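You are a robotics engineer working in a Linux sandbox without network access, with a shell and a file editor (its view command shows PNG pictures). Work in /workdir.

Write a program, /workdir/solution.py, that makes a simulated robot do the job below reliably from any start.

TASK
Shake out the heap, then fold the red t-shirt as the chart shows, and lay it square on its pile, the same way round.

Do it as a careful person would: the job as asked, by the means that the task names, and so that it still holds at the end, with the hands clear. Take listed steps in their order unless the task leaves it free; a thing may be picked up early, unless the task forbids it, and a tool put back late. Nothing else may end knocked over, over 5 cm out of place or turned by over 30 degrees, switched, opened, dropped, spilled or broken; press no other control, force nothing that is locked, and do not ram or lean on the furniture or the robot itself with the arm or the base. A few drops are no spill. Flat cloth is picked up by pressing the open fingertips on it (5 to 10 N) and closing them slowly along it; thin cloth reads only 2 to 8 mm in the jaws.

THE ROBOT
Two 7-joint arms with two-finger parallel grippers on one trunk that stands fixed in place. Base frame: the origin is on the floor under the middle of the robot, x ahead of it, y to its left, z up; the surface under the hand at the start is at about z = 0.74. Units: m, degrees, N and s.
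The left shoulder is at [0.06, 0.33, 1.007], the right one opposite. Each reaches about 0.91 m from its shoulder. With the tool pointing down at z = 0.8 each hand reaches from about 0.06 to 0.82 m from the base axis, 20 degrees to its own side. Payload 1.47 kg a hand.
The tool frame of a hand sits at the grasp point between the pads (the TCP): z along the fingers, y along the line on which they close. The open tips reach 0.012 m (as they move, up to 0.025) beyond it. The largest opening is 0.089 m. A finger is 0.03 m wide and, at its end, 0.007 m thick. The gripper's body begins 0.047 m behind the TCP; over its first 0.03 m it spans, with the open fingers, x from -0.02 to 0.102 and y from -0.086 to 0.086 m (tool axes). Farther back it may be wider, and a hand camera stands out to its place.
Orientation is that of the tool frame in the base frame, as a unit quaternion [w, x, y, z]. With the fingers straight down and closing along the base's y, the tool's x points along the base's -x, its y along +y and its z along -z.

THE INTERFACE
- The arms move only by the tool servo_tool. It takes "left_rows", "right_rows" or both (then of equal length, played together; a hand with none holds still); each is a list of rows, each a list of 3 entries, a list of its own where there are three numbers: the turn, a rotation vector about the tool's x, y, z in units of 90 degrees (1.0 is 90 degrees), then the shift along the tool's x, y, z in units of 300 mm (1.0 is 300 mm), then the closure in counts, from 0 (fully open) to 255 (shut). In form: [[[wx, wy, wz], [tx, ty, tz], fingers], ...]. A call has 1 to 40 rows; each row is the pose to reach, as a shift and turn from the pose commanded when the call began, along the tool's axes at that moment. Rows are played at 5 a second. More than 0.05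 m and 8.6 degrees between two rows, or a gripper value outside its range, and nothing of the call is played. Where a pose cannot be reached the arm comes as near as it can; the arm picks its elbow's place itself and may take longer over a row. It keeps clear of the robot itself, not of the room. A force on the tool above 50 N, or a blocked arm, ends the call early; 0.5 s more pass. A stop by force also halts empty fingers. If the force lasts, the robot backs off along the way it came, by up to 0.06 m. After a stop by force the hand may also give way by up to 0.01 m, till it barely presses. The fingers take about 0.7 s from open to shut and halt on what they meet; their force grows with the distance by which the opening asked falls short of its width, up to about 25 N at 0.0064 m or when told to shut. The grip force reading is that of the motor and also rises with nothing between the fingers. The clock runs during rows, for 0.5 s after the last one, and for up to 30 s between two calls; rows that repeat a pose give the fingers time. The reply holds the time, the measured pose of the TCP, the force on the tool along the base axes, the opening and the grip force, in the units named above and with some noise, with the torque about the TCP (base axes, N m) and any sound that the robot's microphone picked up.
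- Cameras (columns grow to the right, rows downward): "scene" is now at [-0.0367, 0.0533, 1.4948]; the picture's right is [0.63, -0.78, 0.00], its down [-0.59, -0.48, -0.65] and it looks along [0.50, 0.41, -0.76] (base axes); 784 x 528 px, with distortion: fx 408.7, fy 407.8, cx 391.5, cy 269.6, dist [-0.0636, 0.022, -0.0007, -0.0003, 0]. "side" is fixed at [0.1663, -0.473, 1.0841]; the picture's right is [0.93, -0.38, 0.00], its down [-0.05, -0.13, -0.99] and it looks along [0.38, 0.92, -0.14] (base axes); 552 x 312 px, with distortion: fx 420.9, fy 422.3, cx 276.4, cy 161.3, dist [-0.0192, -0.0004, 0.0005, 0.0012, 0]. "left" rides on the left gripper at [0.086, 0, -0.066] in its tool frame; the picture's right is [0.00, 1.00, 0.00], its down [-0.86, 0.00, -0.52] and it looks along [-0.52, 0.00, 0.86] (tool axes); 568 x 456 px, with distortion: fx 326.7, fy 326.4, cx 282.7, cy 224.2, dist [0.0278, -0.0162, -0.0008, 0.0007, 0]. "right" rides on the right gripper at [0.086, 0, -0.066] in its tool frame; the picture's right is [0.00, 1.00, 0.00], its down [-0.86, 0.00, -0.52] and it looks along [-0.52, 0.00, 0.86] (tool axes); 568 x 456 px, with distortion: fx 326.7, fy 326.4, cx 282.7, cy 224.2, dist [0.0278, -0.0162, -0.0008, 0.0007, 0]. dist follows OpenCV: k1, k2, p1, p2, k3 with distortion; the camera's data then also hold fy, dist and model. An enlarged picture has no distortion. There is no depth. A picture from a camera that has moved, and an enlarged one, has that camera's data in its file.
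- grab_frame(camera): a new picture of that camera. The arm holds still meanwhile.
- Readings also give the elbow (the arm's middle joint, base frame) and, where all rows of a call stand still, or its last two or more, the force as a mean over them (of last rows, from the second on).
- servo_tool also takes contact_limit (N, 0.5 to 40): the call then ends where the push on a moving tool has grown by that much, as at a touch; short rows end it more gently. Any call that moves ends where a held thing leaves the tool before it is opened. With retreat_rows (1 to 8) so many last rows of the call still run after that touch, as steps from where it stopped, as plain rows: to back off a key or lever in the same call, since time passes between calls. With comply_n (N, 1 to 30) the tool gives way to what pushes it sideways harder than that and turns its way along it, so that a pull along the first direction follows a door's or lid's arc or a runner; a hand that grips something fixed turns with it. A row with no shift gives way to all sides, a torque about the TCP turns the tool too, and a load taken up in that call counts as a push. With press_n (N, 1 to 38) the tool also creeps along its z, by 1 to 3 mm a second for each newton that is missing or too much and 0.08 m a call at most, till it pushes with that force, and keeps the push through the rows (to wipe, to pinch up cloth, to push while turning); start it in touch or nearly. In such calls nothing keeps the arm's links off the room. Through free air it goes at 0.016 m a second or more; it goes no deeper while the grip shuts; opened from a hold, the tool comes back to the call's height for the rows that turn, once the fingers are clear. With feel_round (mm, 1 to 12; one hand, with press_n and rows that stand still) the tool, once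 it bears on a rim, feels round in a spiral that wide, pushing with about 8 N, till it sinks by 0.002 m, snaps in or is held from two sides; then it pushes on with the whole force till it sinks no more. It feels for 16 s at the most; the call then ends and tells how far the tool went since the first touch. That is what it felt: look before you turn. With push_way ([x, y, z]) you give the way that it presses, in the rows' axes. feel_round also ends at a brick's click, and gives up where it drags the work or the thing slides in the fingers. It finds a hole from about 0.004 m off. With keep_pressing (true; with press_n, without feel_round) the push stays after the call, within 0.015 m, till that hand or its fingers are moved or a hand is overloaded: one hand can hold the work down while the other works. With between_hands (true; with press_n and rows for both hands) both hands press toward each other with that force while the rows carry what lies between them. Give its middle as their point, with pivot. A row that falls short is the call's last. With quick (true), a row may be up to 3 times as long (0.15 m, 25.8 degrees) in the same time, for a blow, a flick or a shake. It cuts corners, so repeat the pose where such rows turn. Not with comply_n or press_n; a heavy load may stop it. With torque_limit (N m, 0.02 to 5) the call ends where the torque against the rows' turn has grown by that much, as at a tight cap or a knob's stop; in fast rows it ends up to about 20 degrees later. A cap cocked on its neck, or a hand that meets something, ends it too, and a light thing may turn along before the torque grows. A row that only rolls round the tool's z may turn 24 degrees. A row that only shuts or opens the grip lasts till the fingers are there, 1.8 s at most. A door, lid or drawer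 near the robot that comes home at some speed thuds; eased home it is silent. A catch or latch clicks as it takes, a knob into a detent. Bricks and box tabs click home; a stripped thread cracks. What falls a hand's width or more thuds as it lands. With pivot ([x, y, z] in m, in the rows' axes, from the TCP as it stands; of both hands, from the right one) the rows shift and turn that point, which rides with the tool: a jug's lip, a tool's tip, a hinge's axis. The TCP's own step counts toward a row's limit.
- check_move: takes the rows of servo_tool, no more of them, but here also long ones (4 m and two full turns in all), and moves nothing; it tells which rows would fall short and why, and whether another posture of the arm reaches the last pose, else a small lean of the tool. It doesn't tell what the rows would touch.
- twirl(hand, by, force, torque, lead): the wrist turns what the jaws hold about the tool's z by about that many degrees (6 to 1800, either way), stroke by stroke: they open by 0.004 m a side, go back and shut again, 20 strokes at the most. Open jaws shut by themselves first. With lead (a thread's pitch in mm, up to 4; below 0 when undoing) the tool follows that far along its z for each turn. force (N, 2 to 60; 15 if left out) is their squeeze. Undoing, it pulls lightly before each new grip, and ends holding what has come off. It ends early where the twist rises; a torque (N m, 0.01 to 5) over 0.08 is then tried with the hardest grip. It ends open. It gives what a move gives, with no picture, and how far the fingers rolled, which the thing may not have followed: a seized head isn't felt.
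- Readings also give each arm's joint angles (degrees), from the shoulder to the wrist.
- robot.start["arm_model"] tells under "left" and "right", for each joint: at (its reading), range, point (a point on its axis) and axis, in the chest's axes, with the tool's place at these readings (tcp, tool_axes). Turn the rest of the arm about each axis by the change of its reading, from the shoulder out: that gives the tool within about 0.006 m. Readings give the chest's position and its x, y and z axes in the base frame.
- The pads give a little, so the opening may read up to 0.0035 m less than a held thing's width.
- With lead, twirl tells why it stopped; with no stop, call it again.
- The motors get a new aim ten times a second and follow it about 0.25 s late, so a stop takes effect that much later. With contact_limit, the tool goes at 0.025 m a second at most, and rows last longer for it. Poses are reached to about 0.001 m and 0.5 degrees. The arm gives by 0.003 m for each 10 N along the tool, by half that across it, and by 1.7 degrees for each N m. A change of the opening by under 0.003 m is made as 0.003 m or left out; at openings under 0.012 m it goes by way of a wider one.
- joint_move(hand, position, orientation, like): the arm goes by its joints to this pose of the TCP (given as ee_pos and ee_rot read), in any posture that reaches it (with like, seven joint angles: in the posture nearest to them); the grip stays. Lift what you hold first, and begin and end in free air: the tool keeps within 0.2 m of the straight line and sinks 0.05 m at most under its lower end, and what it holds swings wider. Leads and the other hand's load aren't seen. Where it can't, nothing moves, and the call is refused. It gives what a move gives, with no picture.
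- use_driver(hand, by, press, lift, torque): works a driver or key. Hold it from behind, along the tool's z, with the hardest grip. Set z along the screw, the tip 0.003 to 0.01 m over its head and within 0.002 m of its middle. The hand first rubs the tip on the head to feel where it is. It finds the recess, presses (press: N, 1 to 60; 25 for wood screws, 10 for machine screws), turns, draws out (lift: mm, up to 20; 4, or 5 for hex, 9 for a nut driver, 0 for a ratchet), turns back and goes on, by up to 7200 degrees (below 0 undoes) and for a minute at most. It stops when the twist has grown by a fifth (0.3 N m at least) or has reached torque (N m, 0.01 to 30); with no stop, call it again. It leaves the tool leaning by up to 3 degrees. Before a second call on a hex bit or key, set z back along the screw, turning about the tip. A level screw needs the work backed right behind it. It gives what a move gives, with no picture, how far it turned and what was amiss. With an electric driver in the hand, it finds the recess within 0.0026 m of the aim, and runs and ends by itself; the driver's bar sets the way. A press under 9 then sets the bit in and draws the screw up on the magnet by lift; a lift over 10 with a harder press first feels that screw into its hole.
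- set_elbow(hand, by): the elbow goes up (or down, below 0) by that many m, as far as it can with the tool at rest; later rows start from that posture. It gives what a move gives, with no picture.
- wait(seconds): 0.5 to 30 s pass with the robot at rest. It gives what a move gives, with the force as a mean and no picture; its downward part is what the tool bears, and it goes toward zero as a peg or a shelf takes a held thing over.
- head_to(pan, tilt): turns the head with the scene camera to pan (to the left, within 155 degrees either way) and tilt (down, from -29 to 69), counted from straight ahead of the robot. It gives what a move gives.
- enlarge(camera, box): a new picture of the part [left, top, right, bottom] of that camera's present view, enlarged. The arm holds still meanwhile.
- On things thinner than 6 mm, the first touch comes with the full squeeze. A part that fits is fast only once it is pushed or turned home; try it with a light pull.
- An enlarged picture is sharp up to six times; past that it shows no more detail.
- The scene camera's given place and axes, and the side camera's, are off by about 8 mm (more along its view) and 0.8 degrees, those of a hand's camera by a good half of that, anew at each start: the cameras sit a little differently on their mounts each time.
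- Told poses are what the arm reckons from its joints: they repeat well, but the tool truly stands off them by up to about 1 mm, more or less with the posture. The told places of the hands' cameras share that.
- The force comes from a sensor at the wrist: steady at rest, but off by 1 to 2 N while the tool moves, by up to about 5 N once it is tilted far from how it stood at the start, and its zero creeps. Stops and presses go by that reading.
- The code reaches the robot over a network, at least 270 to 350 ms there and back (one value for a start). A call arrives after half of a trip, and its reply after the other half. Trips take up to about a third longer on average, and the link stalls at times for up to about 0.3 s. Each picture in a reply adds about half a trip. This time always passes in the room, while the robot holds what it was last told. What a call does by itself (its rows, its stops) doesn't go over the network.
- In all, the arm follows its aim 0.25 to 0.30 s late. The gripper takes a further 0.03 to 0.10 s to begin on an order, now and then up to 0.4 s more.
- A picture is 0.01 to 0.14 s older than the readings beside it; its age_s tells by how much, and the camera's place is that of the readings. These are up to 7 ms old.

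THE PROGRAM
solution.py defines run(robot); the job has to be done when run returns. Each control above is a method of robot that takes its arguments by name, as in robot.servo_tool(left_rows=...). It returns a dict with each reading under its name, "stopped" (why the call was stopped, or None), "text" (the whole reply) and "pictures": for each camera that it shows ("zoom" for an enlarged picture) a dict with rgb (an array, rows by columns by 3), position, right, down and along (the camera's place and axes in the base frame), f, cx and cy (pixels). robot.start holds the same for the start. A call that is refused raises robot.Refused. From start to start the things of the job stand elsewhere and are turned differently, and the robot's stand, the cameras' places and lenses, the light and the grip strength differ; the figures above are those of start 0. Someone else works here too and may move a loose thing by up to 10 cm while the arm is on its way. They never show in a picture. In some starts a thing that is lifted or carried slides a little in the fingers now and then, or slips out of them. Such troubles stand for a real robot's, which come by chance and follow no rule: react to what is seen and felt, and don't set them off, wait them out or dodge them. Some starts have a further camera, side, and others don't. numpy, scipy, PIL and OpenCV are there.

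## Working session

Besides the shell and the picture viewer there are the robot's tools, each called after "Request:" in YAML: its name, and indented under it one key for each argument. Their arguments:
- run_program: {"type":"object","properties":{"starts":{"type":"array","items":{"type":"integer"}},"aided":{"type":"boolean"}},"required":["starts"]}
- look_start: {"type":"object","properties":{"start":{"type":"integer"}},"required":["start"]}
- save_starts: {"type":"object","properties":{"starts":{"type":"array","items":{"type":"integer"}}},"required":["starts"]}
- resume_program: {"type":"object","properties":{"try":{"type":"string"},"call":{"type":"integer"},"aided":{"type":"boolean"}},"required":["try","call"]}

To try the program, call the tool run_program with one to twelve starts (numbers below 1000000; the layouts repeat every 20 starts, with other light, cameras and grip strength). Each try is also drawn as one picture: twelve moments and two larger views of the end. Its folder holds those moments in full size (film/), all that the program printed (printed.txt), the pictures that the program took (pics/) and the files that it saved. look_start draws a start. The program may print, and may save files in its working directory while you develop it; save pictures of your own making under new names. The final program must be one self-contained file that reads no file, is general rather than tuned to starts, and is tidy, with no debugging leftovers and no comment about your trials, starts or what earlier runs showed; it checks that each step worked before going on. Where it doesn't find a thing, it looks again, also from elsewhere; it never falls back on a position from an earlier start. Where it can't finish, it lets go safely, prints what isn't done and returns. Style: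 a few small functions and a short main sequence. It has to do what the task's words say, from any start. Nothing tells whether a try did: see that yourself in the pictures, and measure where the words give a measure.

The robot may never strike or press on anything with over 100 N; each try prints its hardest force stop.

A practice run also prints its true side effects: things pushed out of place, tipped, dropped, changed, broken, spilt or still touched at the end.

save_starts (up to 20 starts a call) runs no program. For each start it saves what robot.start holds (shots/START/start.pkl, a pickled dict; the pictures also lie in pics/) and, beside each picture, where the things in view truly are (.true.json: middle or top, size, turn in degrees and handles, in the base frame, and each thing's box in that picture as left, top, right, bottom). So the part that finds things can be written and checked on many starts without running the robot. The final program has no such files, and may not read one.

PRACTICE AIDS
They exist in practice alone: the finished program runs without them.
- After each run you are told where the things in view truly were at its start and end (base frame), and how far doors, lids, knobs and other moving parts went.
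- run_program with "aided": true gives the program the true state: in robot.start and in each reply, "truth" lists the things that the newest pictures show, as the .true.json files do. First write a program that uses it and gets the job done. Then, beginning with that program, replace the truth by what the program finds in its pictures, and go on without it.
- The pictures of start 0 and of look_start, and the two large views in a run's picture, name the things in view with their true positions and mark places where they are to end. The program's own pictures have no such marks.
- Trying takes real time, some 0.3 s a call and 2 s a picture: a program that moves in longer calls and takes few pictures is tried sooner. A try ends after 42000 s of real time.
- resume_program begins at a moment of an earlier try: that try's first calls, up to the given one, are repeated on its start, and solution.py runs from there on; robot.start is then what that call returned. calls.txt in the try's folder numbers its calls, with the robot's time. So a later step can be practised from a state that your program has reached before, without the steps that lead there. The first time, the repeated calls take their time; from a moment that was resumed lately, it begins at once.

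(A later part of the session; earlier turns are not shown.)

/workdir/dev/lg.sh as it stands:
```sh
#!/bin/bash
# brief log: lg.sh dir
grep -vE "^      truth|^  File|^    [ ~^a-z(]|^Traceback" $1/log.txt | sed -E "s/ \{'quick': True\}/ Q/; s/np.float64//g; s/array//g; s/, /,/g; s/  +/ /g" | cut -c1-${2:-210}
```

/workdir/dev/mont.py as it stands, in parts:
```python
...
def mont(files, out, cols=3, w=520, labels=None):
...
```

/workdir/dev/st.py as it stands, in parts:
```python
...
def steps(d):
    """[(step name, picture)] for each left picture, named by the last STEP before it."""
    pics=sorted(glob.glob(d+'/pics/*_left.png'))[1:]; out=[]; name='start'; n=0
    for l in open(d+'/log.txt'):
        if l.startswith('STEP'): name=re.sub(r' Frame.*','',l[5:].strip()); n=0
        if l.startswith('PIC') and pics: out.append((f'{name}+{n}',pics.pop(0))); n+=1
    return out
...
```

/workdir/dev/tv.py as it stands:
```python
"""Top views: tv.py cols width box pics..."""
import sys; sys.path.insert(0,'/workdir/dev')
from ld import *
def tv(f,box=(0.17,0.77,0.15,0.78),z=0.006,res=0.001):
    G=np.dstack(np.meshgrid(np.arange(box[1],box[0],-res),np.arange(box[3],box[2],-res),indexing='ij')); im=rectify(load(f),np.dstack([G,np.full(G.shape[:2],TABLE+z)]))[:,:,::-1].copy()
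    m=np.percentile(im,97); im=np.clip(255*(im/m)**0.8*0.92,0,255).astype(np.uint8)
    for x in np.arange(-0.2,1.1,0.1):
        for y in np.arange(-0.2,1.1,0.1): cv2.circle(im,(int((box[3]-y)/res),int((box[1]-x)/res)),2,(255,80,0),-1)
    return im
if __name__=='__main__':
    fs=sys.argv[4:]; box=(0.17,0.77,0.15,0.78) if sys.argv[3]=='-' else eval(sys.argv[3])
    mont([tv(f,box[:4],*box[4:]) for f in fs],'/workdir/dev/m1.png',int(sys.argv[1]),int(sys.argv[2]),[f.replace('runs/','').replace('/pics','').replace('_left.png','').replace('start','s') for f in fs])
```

View /workdir/dev/m1.png

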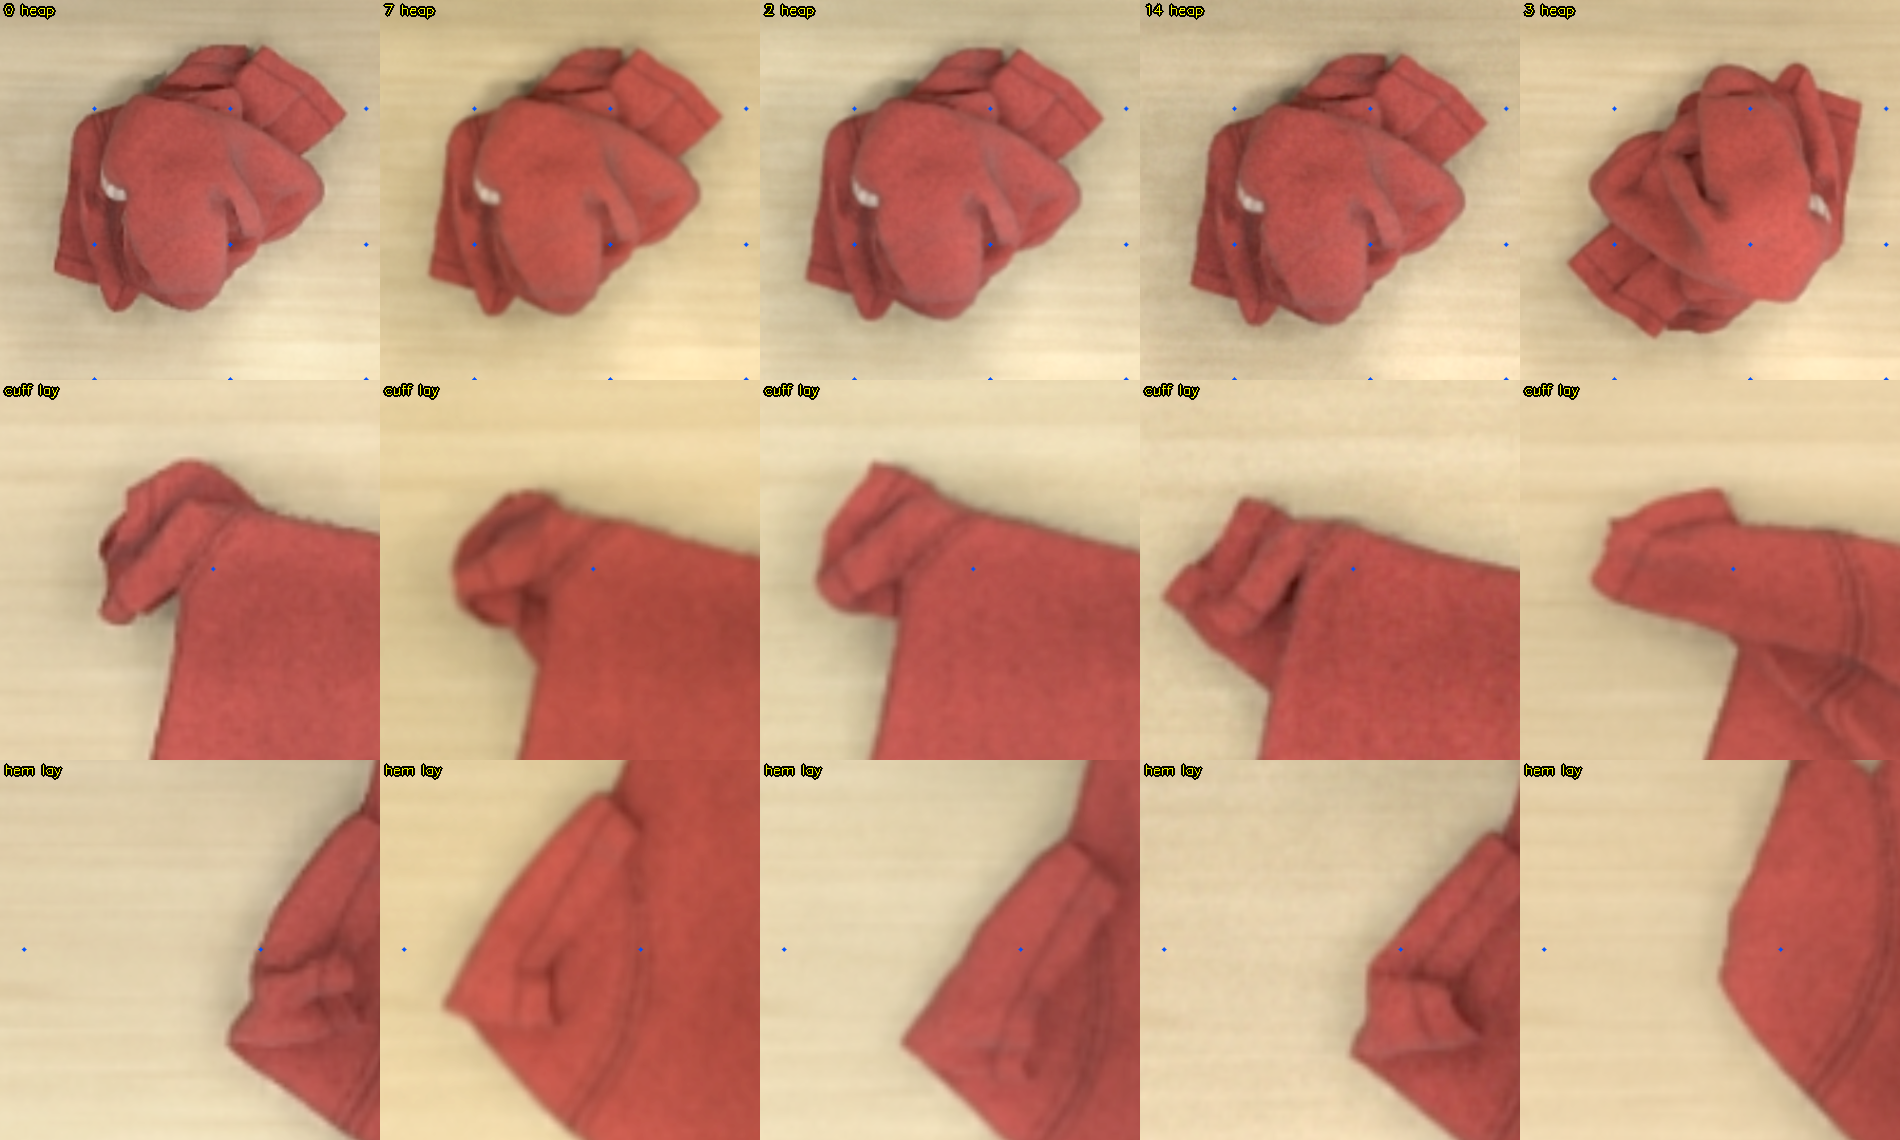

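```bash
cd /workdir; python3 - <<'E'
import sys; sys.path.insert(0,'/workdir/dev')
from st import *
ims=[];labs=[]
for n in ('side 1+0','side -1+0'):
  for s in (5,1,7,2,14):
    S=dict(steps(f'runs/010_start{s}'))
    ims+= [tv(S[n],(0.2,0.44,0.26,0.50),0.01,0.0006)]; labs+=[f'{s} {n}']
mont(ims,'dev/m1.png',5,390,labs)
E
for s in 1 7 2 14 9; do dev/lg.sh runs/010_start$s 200 | grep -E "widths|fold_in" | cut -c1-100 | sed -n '1p;3p;5p;8p'; grep truth runs/010_start$s/log.txt | grep -oE "open [0-9.]+ top [0-9.]+" | uniq| tail -n +3 | sed 's/open //; s/ top /\//' | tr '\n' ' '; echo; done
```

```text
fold_in [0.118 0.22 ] [0.128 0.22 ] flap 0.105
 widths 1 [71,81,81,82,82,84,89,91,91,91,92,90,79,40] ends 0.009 0.426
fold_in [ 0.118 -0.212] [ 0.128 -0.212] flap 0.09699999999999999
 widths -1 [76,78,82,85,89,89,90,92,92,89,87,87,84,80] ends 0.011 0.426
0.17/1.268 0.84/0.773 0.14/1.265 0.92/0.77 0.89/0.771 0.72/0.777 0.69/0.783 0.52/0.785 0.5/0.783 0.25/0.789 0.14/1.03 0.23/0.861 0.26/0.853 
fold_in [0.118 0.178] [0.128 0.178] flap 0.06299999999999999
 widths 1 [69,98,99,92,97,98,97,96,93,90,87,86,87,87] ends -0.0 0.431
fold_in [ 0.118 -0.22 ] [ 0.128 -0.22 ] flap 0.105
 widths -1 [85,96,95,94,93,92,93,90,87,84,82,85,86,81] ends 0.002 0.432
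0.13/1.269 0.96/0.764 0.87/0.766 0.76/0.776 0.71/0.776 0.54/0.78 0.52/0.776 0.28/0.786 0.14/1.035 0.31/0.84 0.34/0.844 
fold_in [0.118 0.173] [0.118 0.173] flap 0.05800000000000002
 widths 1 [42,99,100,97,98,98,99,100,99,100,97,90,87,82] ends 0.014 0.436
fold_in [ 0.118 -0.218] [ 0.118 -0.218] flap 0.103
 widths -1 [94,117,116,119,116,113,112,113,112,110,107,104,101,102] ends 0.014 0.448
0.14/1.274 0.88/0.763 0.81/0.771 0.72/0.77 0.68/0.773 0.57/0.774 0.29/0.784 0.18/1.045 0.34/0.84 0.37/0.834 
fold_in [0.118 0.185] [0.128 0.185] flap 0.075
 widths 1 [81,88,89,90,91,92,94,93,92,91,84,77,78,79] ends -0.0 0.432
fold_in [ 0.118 -0.171] [ 0.128 -0.171] flap 0.06100000000000001
 widths -1 [99,98,97,103,104,105,104,103,102,101,98,93,90,87] ends 0.002 0.435
0.15/1.277 0.92/0.773 0.81/0.791 0.7/0.791 0.65/0.791 0.55/0.776 0.52/0.776 0.27/0.796 0.17/1.05 0.34/0.851 0.37/0.85 
fold_in [0.118 0.167] [0.138 0.167] flap 0.05200000000000001
 widths 1 [0,47,51,58,68,71,75,78,80,81,81,74,69,25] ends 0.029 0.425
fold_in [ 0.118 -0.193] [ 0.138 -0.193] flap 0.078
 widths -1 [0,55,69,78,82,87,88,90,87,85,80,74,67,57] ends 0.034 0.438
0.13/1.281 0.85/0.77 0.75/0.783 0.68/0.783 0.62/0.782 0.5/0.78 0.44/0.785 
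```

View /workdir/dev/m1.png

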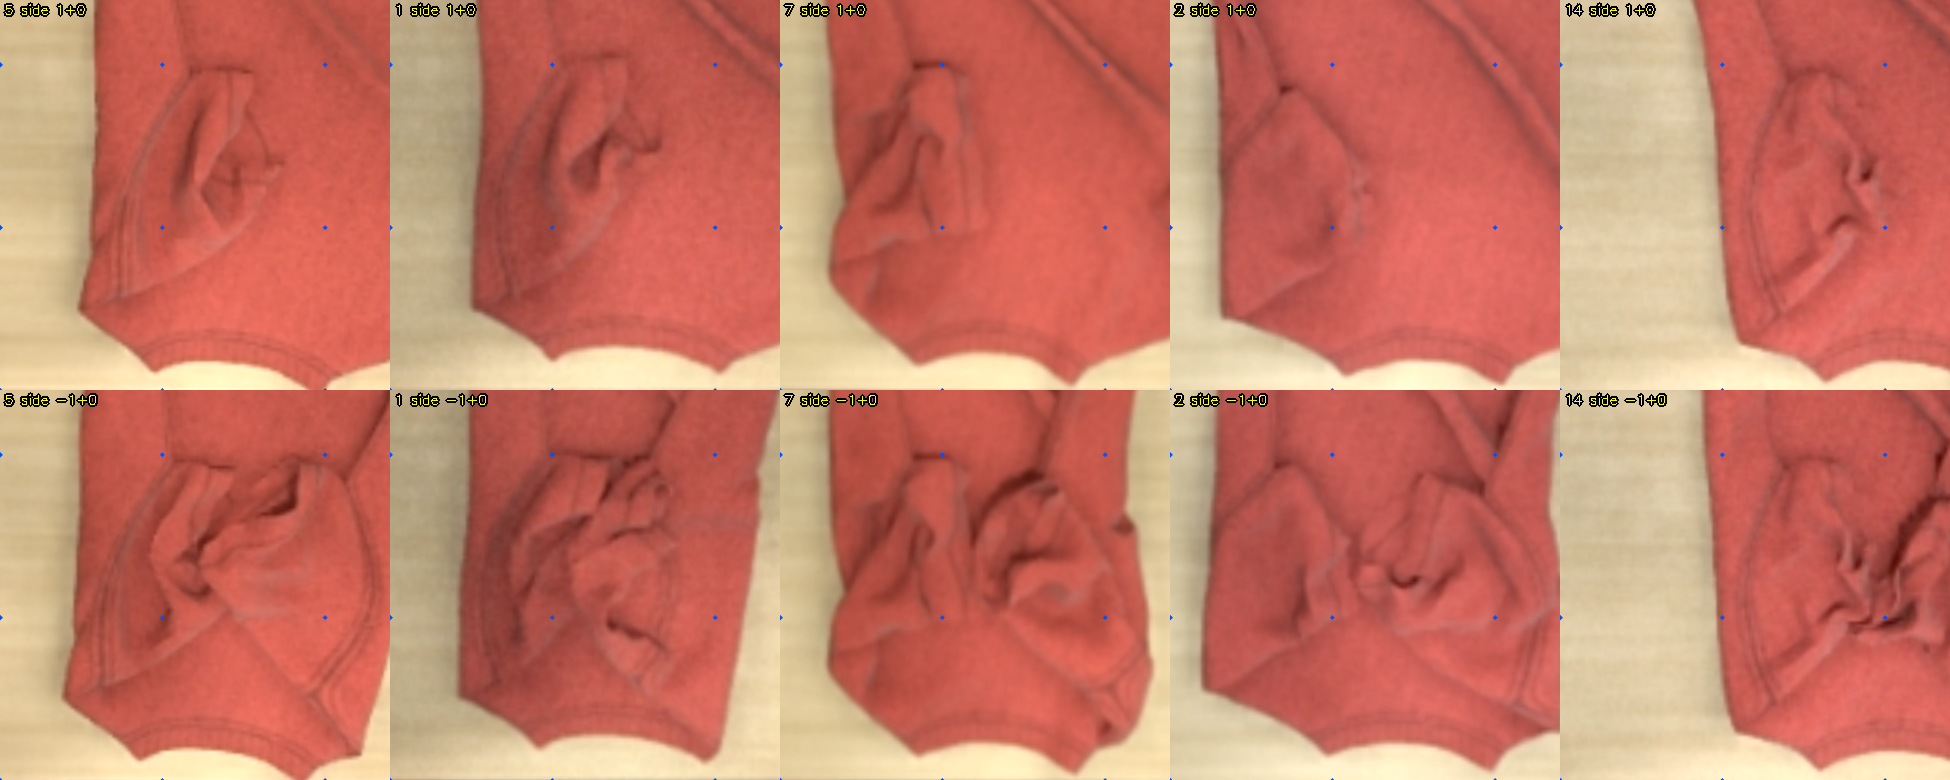

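```bash
cd /workdir; cat dev/mk.sh; cat dev/p/a_motion.py
```

```text
#!/bin/bash
cd /workdir/dev/p; cat a_motion.py b_sight.py c_job.py z_dev.py v.py > ${1:-/workdir/solution.py}
"""Shake out a heaped t-shirt, fold it as the chart shows and lay it on its pile."""
from collections import namedtuple

import cv2
import numpy as np
from scipy import ndimage, optimize
from scipy.spatial.transform import Rotation, Slerp

HANDS = ('left', 'right')
SIGN = {'left': 1, 'right': -1}
SHOULDER = {'left': np.array([0.06, 0.33, 1.007]), 'right': np.array([0.06, -0.33, 1.007])}
TABLE = 0.74
DOWN = Rotation.from_euler('x', 180, degrees=True)
WRIST, WRIST_REACH = 0.26, (0.24, 0.69)
GRIP_COUNTS = [255, 210, 170, 130, 80, 0]
GRIP_GAP = [0.0, 0.0155, 0.0296, 0.0435, 0.061, 0.089]
GRIP_TIP = [0.0245, 0.0253, 0.0249, 0.0237, 0.0208, 0.0122]

Pose = namedtuple('Pose', 'tip rot gap')


class Setback(Exception):
    """A step did not go as planned."""


def unit(angle):
    return np.array([np.cos(np.radians(angle)), np.sin(np.radians(angle))])


def bearing(vector):
    return float(np.degrees(np.arctan2(vector[1], vector[0])))


def wrap(angle, period=360):
    return (angle + period / 2) % period - period / 2


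def norm(vector):
    return np.linalg.norm(vector, axis=-1)


def leaning(toward, angle):
    """The turn that swings downward fingers by angle toward that bearing."""
    return Rotation.from_rotvec(np.r_[unit(toward - 90), 0] * angle, degrees=True)


def radial(hand, xy):
    return bearing(xy[:2] - SHOULDER[hand][:2])


def lean_needed(hand, tip, rot=DOWN):
    """How far the fingers must lean away from the shoulder (or toward it, below 0) for the wrist to reach."""
    leans = np.array(sorted(range(-30, 76), key=abs))
    wrists = tip - leaning(radial(hand, tip), leans[:, None]).apply(rot.apply([0, 0, WRIST]))
    reach = norm(wrists - SHOULDER[hand])
    return leans[np.argmin(np.abs(reach - np.clip(reach, *WRIST_REACH)))]


def pose(hand, xy, height, heading, gap=0.0, toward=0.0, lean=0.0):
    """Fingertips at height over the table, the camera's side at heading, leaning as asked and as reach needs."""
    tip = np.r_[xy, TABLE + height]
    rot = leaning(toward, lean) * Rotation.from_euler('z', heading, degrees=True) * DOWN
    rot = leaning(radial(hand, tip), lean_needed(hand, tip, rot)) * rot
    across, along = np.abs(rot.as_matrix()[2, :2])
    return Pose(tip + [0, 0, 0.011 * across + (gap / 2 + 0.007) * along], rot, gap)


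def tcp(p):
    return p.tip - p.rot.apply([0, 0, np.interp(p.gap, GRIP_GAP, GRIP_TIP)])


def shifted(p, by, gap=None):
    return Pose(p.tip + by, p.rot, p.gap if gap is None else gap)


class Arms:
    """Plays paths given in the base frame and keeps track of the commanded poses."""

    def __init__(self, robot):
        self.robot, self.state = robot, robot.start
        self.at = {hand: Pose(None, None, GRIP_GAP[-1]) for hand in HANDS}
        self.resync(HANDS)

    def measured(self, hand):
        rot, gap = Rotation.from_quat(np.roll(self.state[hand + '_ee_rot'], -1)), self.at[hand].gap
        return Pose(self.state[hand + '_ee_pos'] + rot.apply([0, 0, np.interp(gap, GRIP_GAP, GRIP_TIP)]), rot, gap)

    def resync(self, hands):
        self.at.update({hand: self.measured(hand) for hand in hands})

    def force(self, hand):
        return np.array(self.state[hand + '_ft_force'])

    def holds(self, hand):
        return self.state[hand + '_opening'] > 0.001

    def jump(self, hand, goal):
        """Goes to the goal by the joints, ending with the elbow up."""
        self.state = self.robot.joint_move(hand=hand, position=tcp(goal).tolist(), orientation=np.roll(goal.rot.as_quat(), 1).tolist(),
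                                           like=[-20 * SIGN[hand], -20, 0, 100, 0, 80, 0])
        self.resync([hand])
        log('  jump', hand, self.state['time'], np.round(self.state[hand + '_joint angles']))  # DEV

    def raise_elbows(self):
        for hand in HANDS:
            if abs(self.state[hand + '_joint angles'][2]) > 30:
                try:
                    self.jump(hand, self.at[hand])
                except self.robot.Refused as why:
                    log('  jump refused', str(why)[:200])  # DEV
                    pass

    def steps(self, legs, speed):
        """Cuts legs ({hand: Pose}, optionally with 'speed' or 'rows') into rows of 0.2 s."""
        now = {hand: self.at[hand] for hand in HANDS if any(hand in leg for leg in legs)}
        path = []
        for leg in legs:
            goal = {hand: leg.get(hand, now[hand]) for hand in now}
            length = max(max(norm(tcp(goal[h]) - tcp(now[h])), 0.34 * (goal[h].rot * now[h].rot.inv()).magnitude())
                         for h in now)
            count = max(leg.get('rows', 1), int(np.ceil(5 * length / leg.get('speed', speed))))
            turns = {h: Slerp([0, 1], Rotation.concatenate([now[h].rot, goal[h].rot])) for h in now}
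            path += [{h: Pose(now[h].tip * (1 - t) + goal[h].tip * t, turns[h](t), now[h].gap * (1 - t) + goal[h].gap * t)
                      for h in now} for t in np.arange(1, count + 1) / count]
            now = goal
        return path

    def move(self, *legs, speed=0.22):
        path = self.steps(legs, speed)
        for first in range(0, len(path), 40):
            self.play(path[first:first + 40])

    def play(self, path):
        call = {}
        for hand in path[0]:
            poses = [self.at[hand]] + [step[hand] for step in path]
            back = poses[0].rot.inv()
            call[hand + '_rows'] = [[((back * p.rot).as_rotvec(degrees=True) / 90).tolist(),
                                     (back.apply(tcp(p) - tcp(poses[0])) / 0.3).tolist(),
                                     round(float(np.interp(p.gap, GRIP_GAP, GRIP_COUNTS)))] for p in poses[1:]]
            if any(norm(tcp(a) - tcp(b)) > 0.0495 or (a.rot * b.rot.inv()).magnitude() > 0.148 for a, b in zip(poses, poses[1:])):
                call['quick'] = True
        self.state = self.robot.servo_tool(**call)
        self.at.update(path[-1])
        astray = max(norm(self.measured(hand).tip - self.at[hand].tip) for hand in path[0]) > 0.025
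        note(self, path, call, astray)  # DEV
        self.resync([hand for hand in path[0] if self.state['stopped'] or astray or self.at[hand].tip[2] > TABLE + 0.1])
        if self.state['stopped'] or astray:
            raise Setback(self.state['stopped'] or 'a move fell short')
```

```bash
cd /workdir; cat dev/p/b_sight.py
```

```text
# ---------------------------------------------------------------- seeing

CELL = 0.002
PLAN = np.dstack(np.meshgrid(np.arange(0.12, 0.86, CELL), np.arange(-0.2, 1.0, CELL), indexing='ij'))
CAMERA = np.array([0.086, 0.0, -0.09])
FOLDED = np.array([0.22, 0.18])
# Half the shirt's outline, as (down from the collar, out from the middle).
NECK, SHOULDER_END, CUFF_TOP, CUFF_FOOT, ARMPIT, HEM = HALF_OUTLINE = np.array(
    [(0.0, 0.047), (0.035, 0.125), (0.105, 0.228), (0.188, 0.176), (0.168, 0.15), (0.425, 0.15)])
OUTLINE = np.vstack([[(0.014, 0.0)], HALF_OUTLINE, HALF_OUTLINE[::-1] * [1, -1]])


class Frame(namedtuple('Frame', 'origin angle')):
    """A place and direction on the table; its own points are (along, to the left)."""

    def world(self, points):
        return self.origin + np.asarray(points) @ [unit(self.angle), unit(self.angle + 90)]

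    def own(self, points):
        return (points - self.origin) @ np.transpose([unit(self.angle), unit(self.angle + 90)])


def project(picture, points, skew=(0.0, 0.0)):
    """Pixels of base-frame points; skew is the error of the camera's aim."""
    local = (points - picture['position']) @ np.transpose([picture['right'], picture['down'], picture['along']])
    local = local @ Rotation.from_rotvec([*skew, 0]).as_matrix()
    flat = np.clip(local[..., :2] / np.maximum(local[..., 2:], 1e-3), -1.5, 1.5)
    k1, k2 = picture.get('dist', (0, 0))[:2]
    r2 = np.sum(flat ** 2, -1, keepdims=True)
    return flat * (1 + k1 * r2 + k2 * r2 ** 2) * [picture['f'], picture.get('fy', picture['f'])] + [picture['cx'], picture['cy']]


def rectify(picture, points, skew=(0.0, 0.0)):
    pixels = project(picture, points, skew).astype(np.float32)
    return cv2.remap(picture['rgb'], pixels, None, cv2.INTER_LINEAR)


def cloth_and_print(image):
    """Masks of the red cloth (with what it encloses) and of the light print on it."""
    r, g, b = np.moveaxis(cv2.GaussianBlur(image.astype(np.float32), (0, 0), 0.6), -1, 0)
    red = ndimage.binary_opening((r > 1.9 * g + 3) & (g < 1.45 * b + 6))
    cloth = ndimage.binary_fill_holes(ndimage.binary_closing(red))
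    return cloth, cloth & (g > 0.6 * r) & (b > 0.6 * r)


def pieces(mask):
    labels, count = ndimage.label(mask)
    return [labels == k for k in range(1, count + 1) if np.sum(labels == k) * CELL ** 2 > 0.004]


def border(mask):
    """The outer edge of a mask as points on the table, anticlockwise."""
    cells = max(cv2.findContours(mask.astype(np.uint8), cv2.RETR_EXTERNAL, cv2.CHAIN_APPROX_NONE)[0], key=len)[:, 0]
    return ndimage.gaussian_filter1d(PLAN[cells[:, 1], cells[:, 0]], 1.0, axis=0, mode='wrap')


def area_of(polygon):
    cells = (polygon - PLAN[0, 0])[:, ::-1] / CELL
    return cv2.fillPoly(np.zeros(PLAN.shape[:2], np.uint8), [np.round(cells * 16).astype(np.int32)], 1, shift=4) > 0


def depth(mask):
    """Signed distance from the mask's edge, above 0 inside."""
    return CELL * (ndimage.distance_transform_edt(mask) - ndimage.distance_transform_edt(~mask))


def sample(field, points):
    return ndimage.map_coordinates(field, ((points - PLAN[0, 0]) / CELL).T, order=1, mode='nearest')


def along(polygon, step=0.006):
    return np.vstack([np.linspace(a, b, max(int(norm(b - a) / step), 1), endpoint=False)
                      for a, b in zip(polygon, np.roll(polygon, -1, 0))])


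def fit_outline(mask, points, guess):
    """The frame in which these points of the outline best follow the mask's edge."""
    field = depth(mask)
    best = optimize.least_squares(lambda p: sample(field, Frame(p[:2], p[2]).world(points)), [*guess.origin, guess.angle],
                                  x_scale=[1, 1, 300], loss='cauchy', f_scale=0.004, diff_step=1e-3).x
    return Frame(best[:2], best[2])


def edge_from(mask, frame, point, way):
    """Where the cloth ends when going that way from the point, all in the frame's own terms."""
    ray = point + np.arange(0, 0.5, 0.001)[:, None] * unit(way)
    inside = ray[sample(mask * 1.0, frame.world(ray)) > 0.5]
    if not len(inside):
        raise Setback('the shirt is not where it was laid')
    return inside[-1]


def corners(edge, arm=18):
    """Indices of the edge's convex corners, and the angle at every point."""
    ahead, behind = np.roll(edge, -arm, 0) - edge, np.roll(edge, arm, 0) - edge
    angle = np.degrees(np.arctan2(behind[:, 1], behind[:, 0]) - np.arctan2(ahead[:, 1], ahead[:, 0])) % 360
    return np.flatnonzero((angle == ndimage.minimum_filter1d(angle, arm, mode='wrap')) & (angle < 135)), angle


def find_hem(edge):
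    """The two square corners with a straight edge of the hem's length between them, if they show."""
    best, found = 2.4, None
    indices = corners(edge)[0]
    for i in indices:
        ring = np.roll(edge, -i, 0)
        for j in (indices - i) % len(edge):
            if not 0.2 < norm(ring[j] - ring[0]) < 0.33 or j > len(edge) / 2:
                continue
            own = Frame(ring[0], bearing(ring[j] - ring[0])).own(ring)
            slants = [bearing(own[-k]) - 90 for k in (25, 55)] + [bearing(own[(j + k) % len(own)] - own[j]) - 90 for k in (25, 55)]
            misfit = abs(own[j, 0] - 2 * HEM[1]) / 0.06 + np.abs(own[:j, 1]).max() / 0.04 + np.abs(slants).sum() / 80
            if misfit < best:
                best, found = misfit, (ring[0], ring[j])
    log('  hem misfit', round(best, 2), found)  # DEV
    return found


def find_ends(edge):
    """The two corners that lie farthest apart."""
    indices, angle = corners(edge)
    sharpness = np.clip(135 - angle, 0, 60) * 0.0004
    score = norm(edge[:, None] - edge) + sharpness[:, None] + sharpness
    return edge[list(np.unravel_index(np.argmax(score), score.shape))]


Pile = namedtuple('Pile', 'frame size height')


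def rectangle(frame, size):
    return frame.world(np.array([(1, 1), (-1, 1), (-1, -1), (1, -1)]) * size / 2)


def find_ball(image, area):
    """The middle of the print's yellow ball within that area, or None."""
    g, b = np.moveaxis(cv2.GaussianBlur(image.astype(np.float32), (0, 0), 1.0), -1, 0)[1:]
    yellow = (g - b) * ndimage.binary_erosion(area, iterations=7)
    peak = np.unravel_index(np.argmax(yellow), yellow.shape)
    ball = (yellow > 0.6 * yellow[peak]) & (norm(PLAN - PLAN[peak]) < 0.025)
    return PLAN[ball].mean(0) if g[peak] > 1.6 * b[peak] + 10 and 20 < ball.sum() < 200 else None


def folded_shirt(image):
    """Frame (toward the collar), size and print's ball of a neat folded shirt lying face up, or None."""
    for piece in pieces(cloth_and_print(image)[0]):
        hull = cv2.convexHull(border(piece).astype(np.float32))[:, 0]
        centre, size, angle = cv2.minAreaRect(hull)
        size, angle = (size, angle) if size[0] > size[1] else (size[::-1], angle + 90)
        ball = find_ball(image, area_of(hull))
        if ball is not None and np.abs(size - FOLDED).max() < 0.04 and cv2.contourArea(hull) > 0.87 * np.prod(size):
            angle += 180 * ((ball - centre) @ unit(angle) > 0)
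            return Frame(np.array(centre), wrap(angle)), np.array(size), ball
    return None


class Eyes:
    """Looks down with the left hand's camera."""

    def __init__(self, arms):
        self.arms, self.skew, self.pile = arms, (0.0, 0.0), None

    def plan(self, picture, height):
        return rectify(picture, np.dstack([PLAN, np.full(PLAN.shape[:2], TABLE + height)]), self.skew)

    def viewpoint(self, xy, height=0.56, heading=0.0):
        view = pose('left', xy, height, heading, GRIP_GAP[-1], heading, 25)
        return pose('left', xy - view.rot.apply(CAMERA)[:2] + 0.05 * unit(heading), height - 0.11, heading, GRIP_GAP[-1], heading, 25)

    def picture(self, view, *first):
        self.arms.move(*first, {'left': view, 'right': PARKED, 'speed': 0.55}, {'rows': 2})
        reply = self.arms.robot.grab_frame(camera='left')
        log('PIC'); truth_of(reply)  # DEV
        return reply['pictures']['left']

    def find_pile(self):
        for xy in ((0.4, 0.2), (0.4, 0.0), (0.5, 0.55)):
            first = self.picture(self.viewpoint(np.array(xy), 0.62))
            seen = folded_shirt(self.plan(first, 0.05))
            if seen:
                break
        else:
            raise Setback('the pile is not to be seen')
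        middle = seen[0].origin
        pictures = [first] + [self.picture(self.viewpoint(middle, 0.55, radial('left', middle) + turn)) for turn in (-50, 80)]
        found = [folded_shirt(self.plan(picture, 0.05)) for picture in pictures]
        if None in found:
            raise Setback('the pile is not to be seen')
        pixels = [project(picture, np.r_[shirt[2], TABLE + 0.05], self.skew) for picture, shirt in zip(pictures, found)]
        solved = optimize.least_squares(
            lambda p: np.ravel([project(picture, p[:3], p[3:]) - pixel for picture, pixel in zip(pictures, pixels)]),
            [*middle, TABLE + 0.05, 0, 0]).x
        self.skew, height = solved[3:], solved[2] - TABLE
        self.pile = Pile(*folded_shirt(self.plan(pictures[-1], height))[:2], height)
        log('pile', self.pile, 'skew', self.skew)  # DEV

    def shirt(self, xy=(0.44, 0.47), height=0.62, level=0.005):
        """The mask of the loose shirt."""
        for place in (xy, (0.44, 0.75), (0.44, 0.15)):
            cloth = cloth_and_print(self.plan(self.picture(self.viewpoint(np.array(place), height)), level))[0]
            off_pile = -depth(area_of(rectangle(*self.pile[:2])))
            found = [piece for piece in pieces(cloth & (off_pile > 0.012) & ~self.shadow()) if (off_pile[piece] > 0.08).any()]
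            if found:
                mask = max(found, key=lambda piece: np.sum(off_pile[piece]))
                self.arms.raise_elbows()
                return mask
        raise Setback('the shirt is not to be seen')

    def shadow(self):
        """The part of the table that the pile hides from the camera."""
        view = self.arms.at['left']
        eye = view.tip + view.rot.apply(CAMERA)
        top = rectangle(self.pile.frame, self.pile.size + 0.024)
        return area_of(eye[:2] + (top - eye[:2]) / (1 - self.pile.height / (eye[2] - TABLE)))

    def print_faces_robot(self):
        """Whether the head's camera sees the print on the shirt that hangs between the hands."""
        left, right = (self.arms.at[hand].tip for hand in HANDS)
        across, drop = np.meshgrid(np.linspace(-0.2, 1.2, 180), np.arange(0.03, 0.45, CELL))
        reply = self.arms.robot.grab_frame(camera='scene')
        truth_of(reply)  # DEV
        image = rectify(reply['pictures']['scene'], left + across[..., None] * (right - left) - drop[..., None] * [0, 0, 1])
        log('  print cells', cloth_and_print(image)[1].sum())  # DEV
        return cloth_and_print(image)[1].sum() > 200


PARKED = pose('right', np.array([0.4, -0.22]), 0.33, 20, GRIP_GAP[-1])
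```

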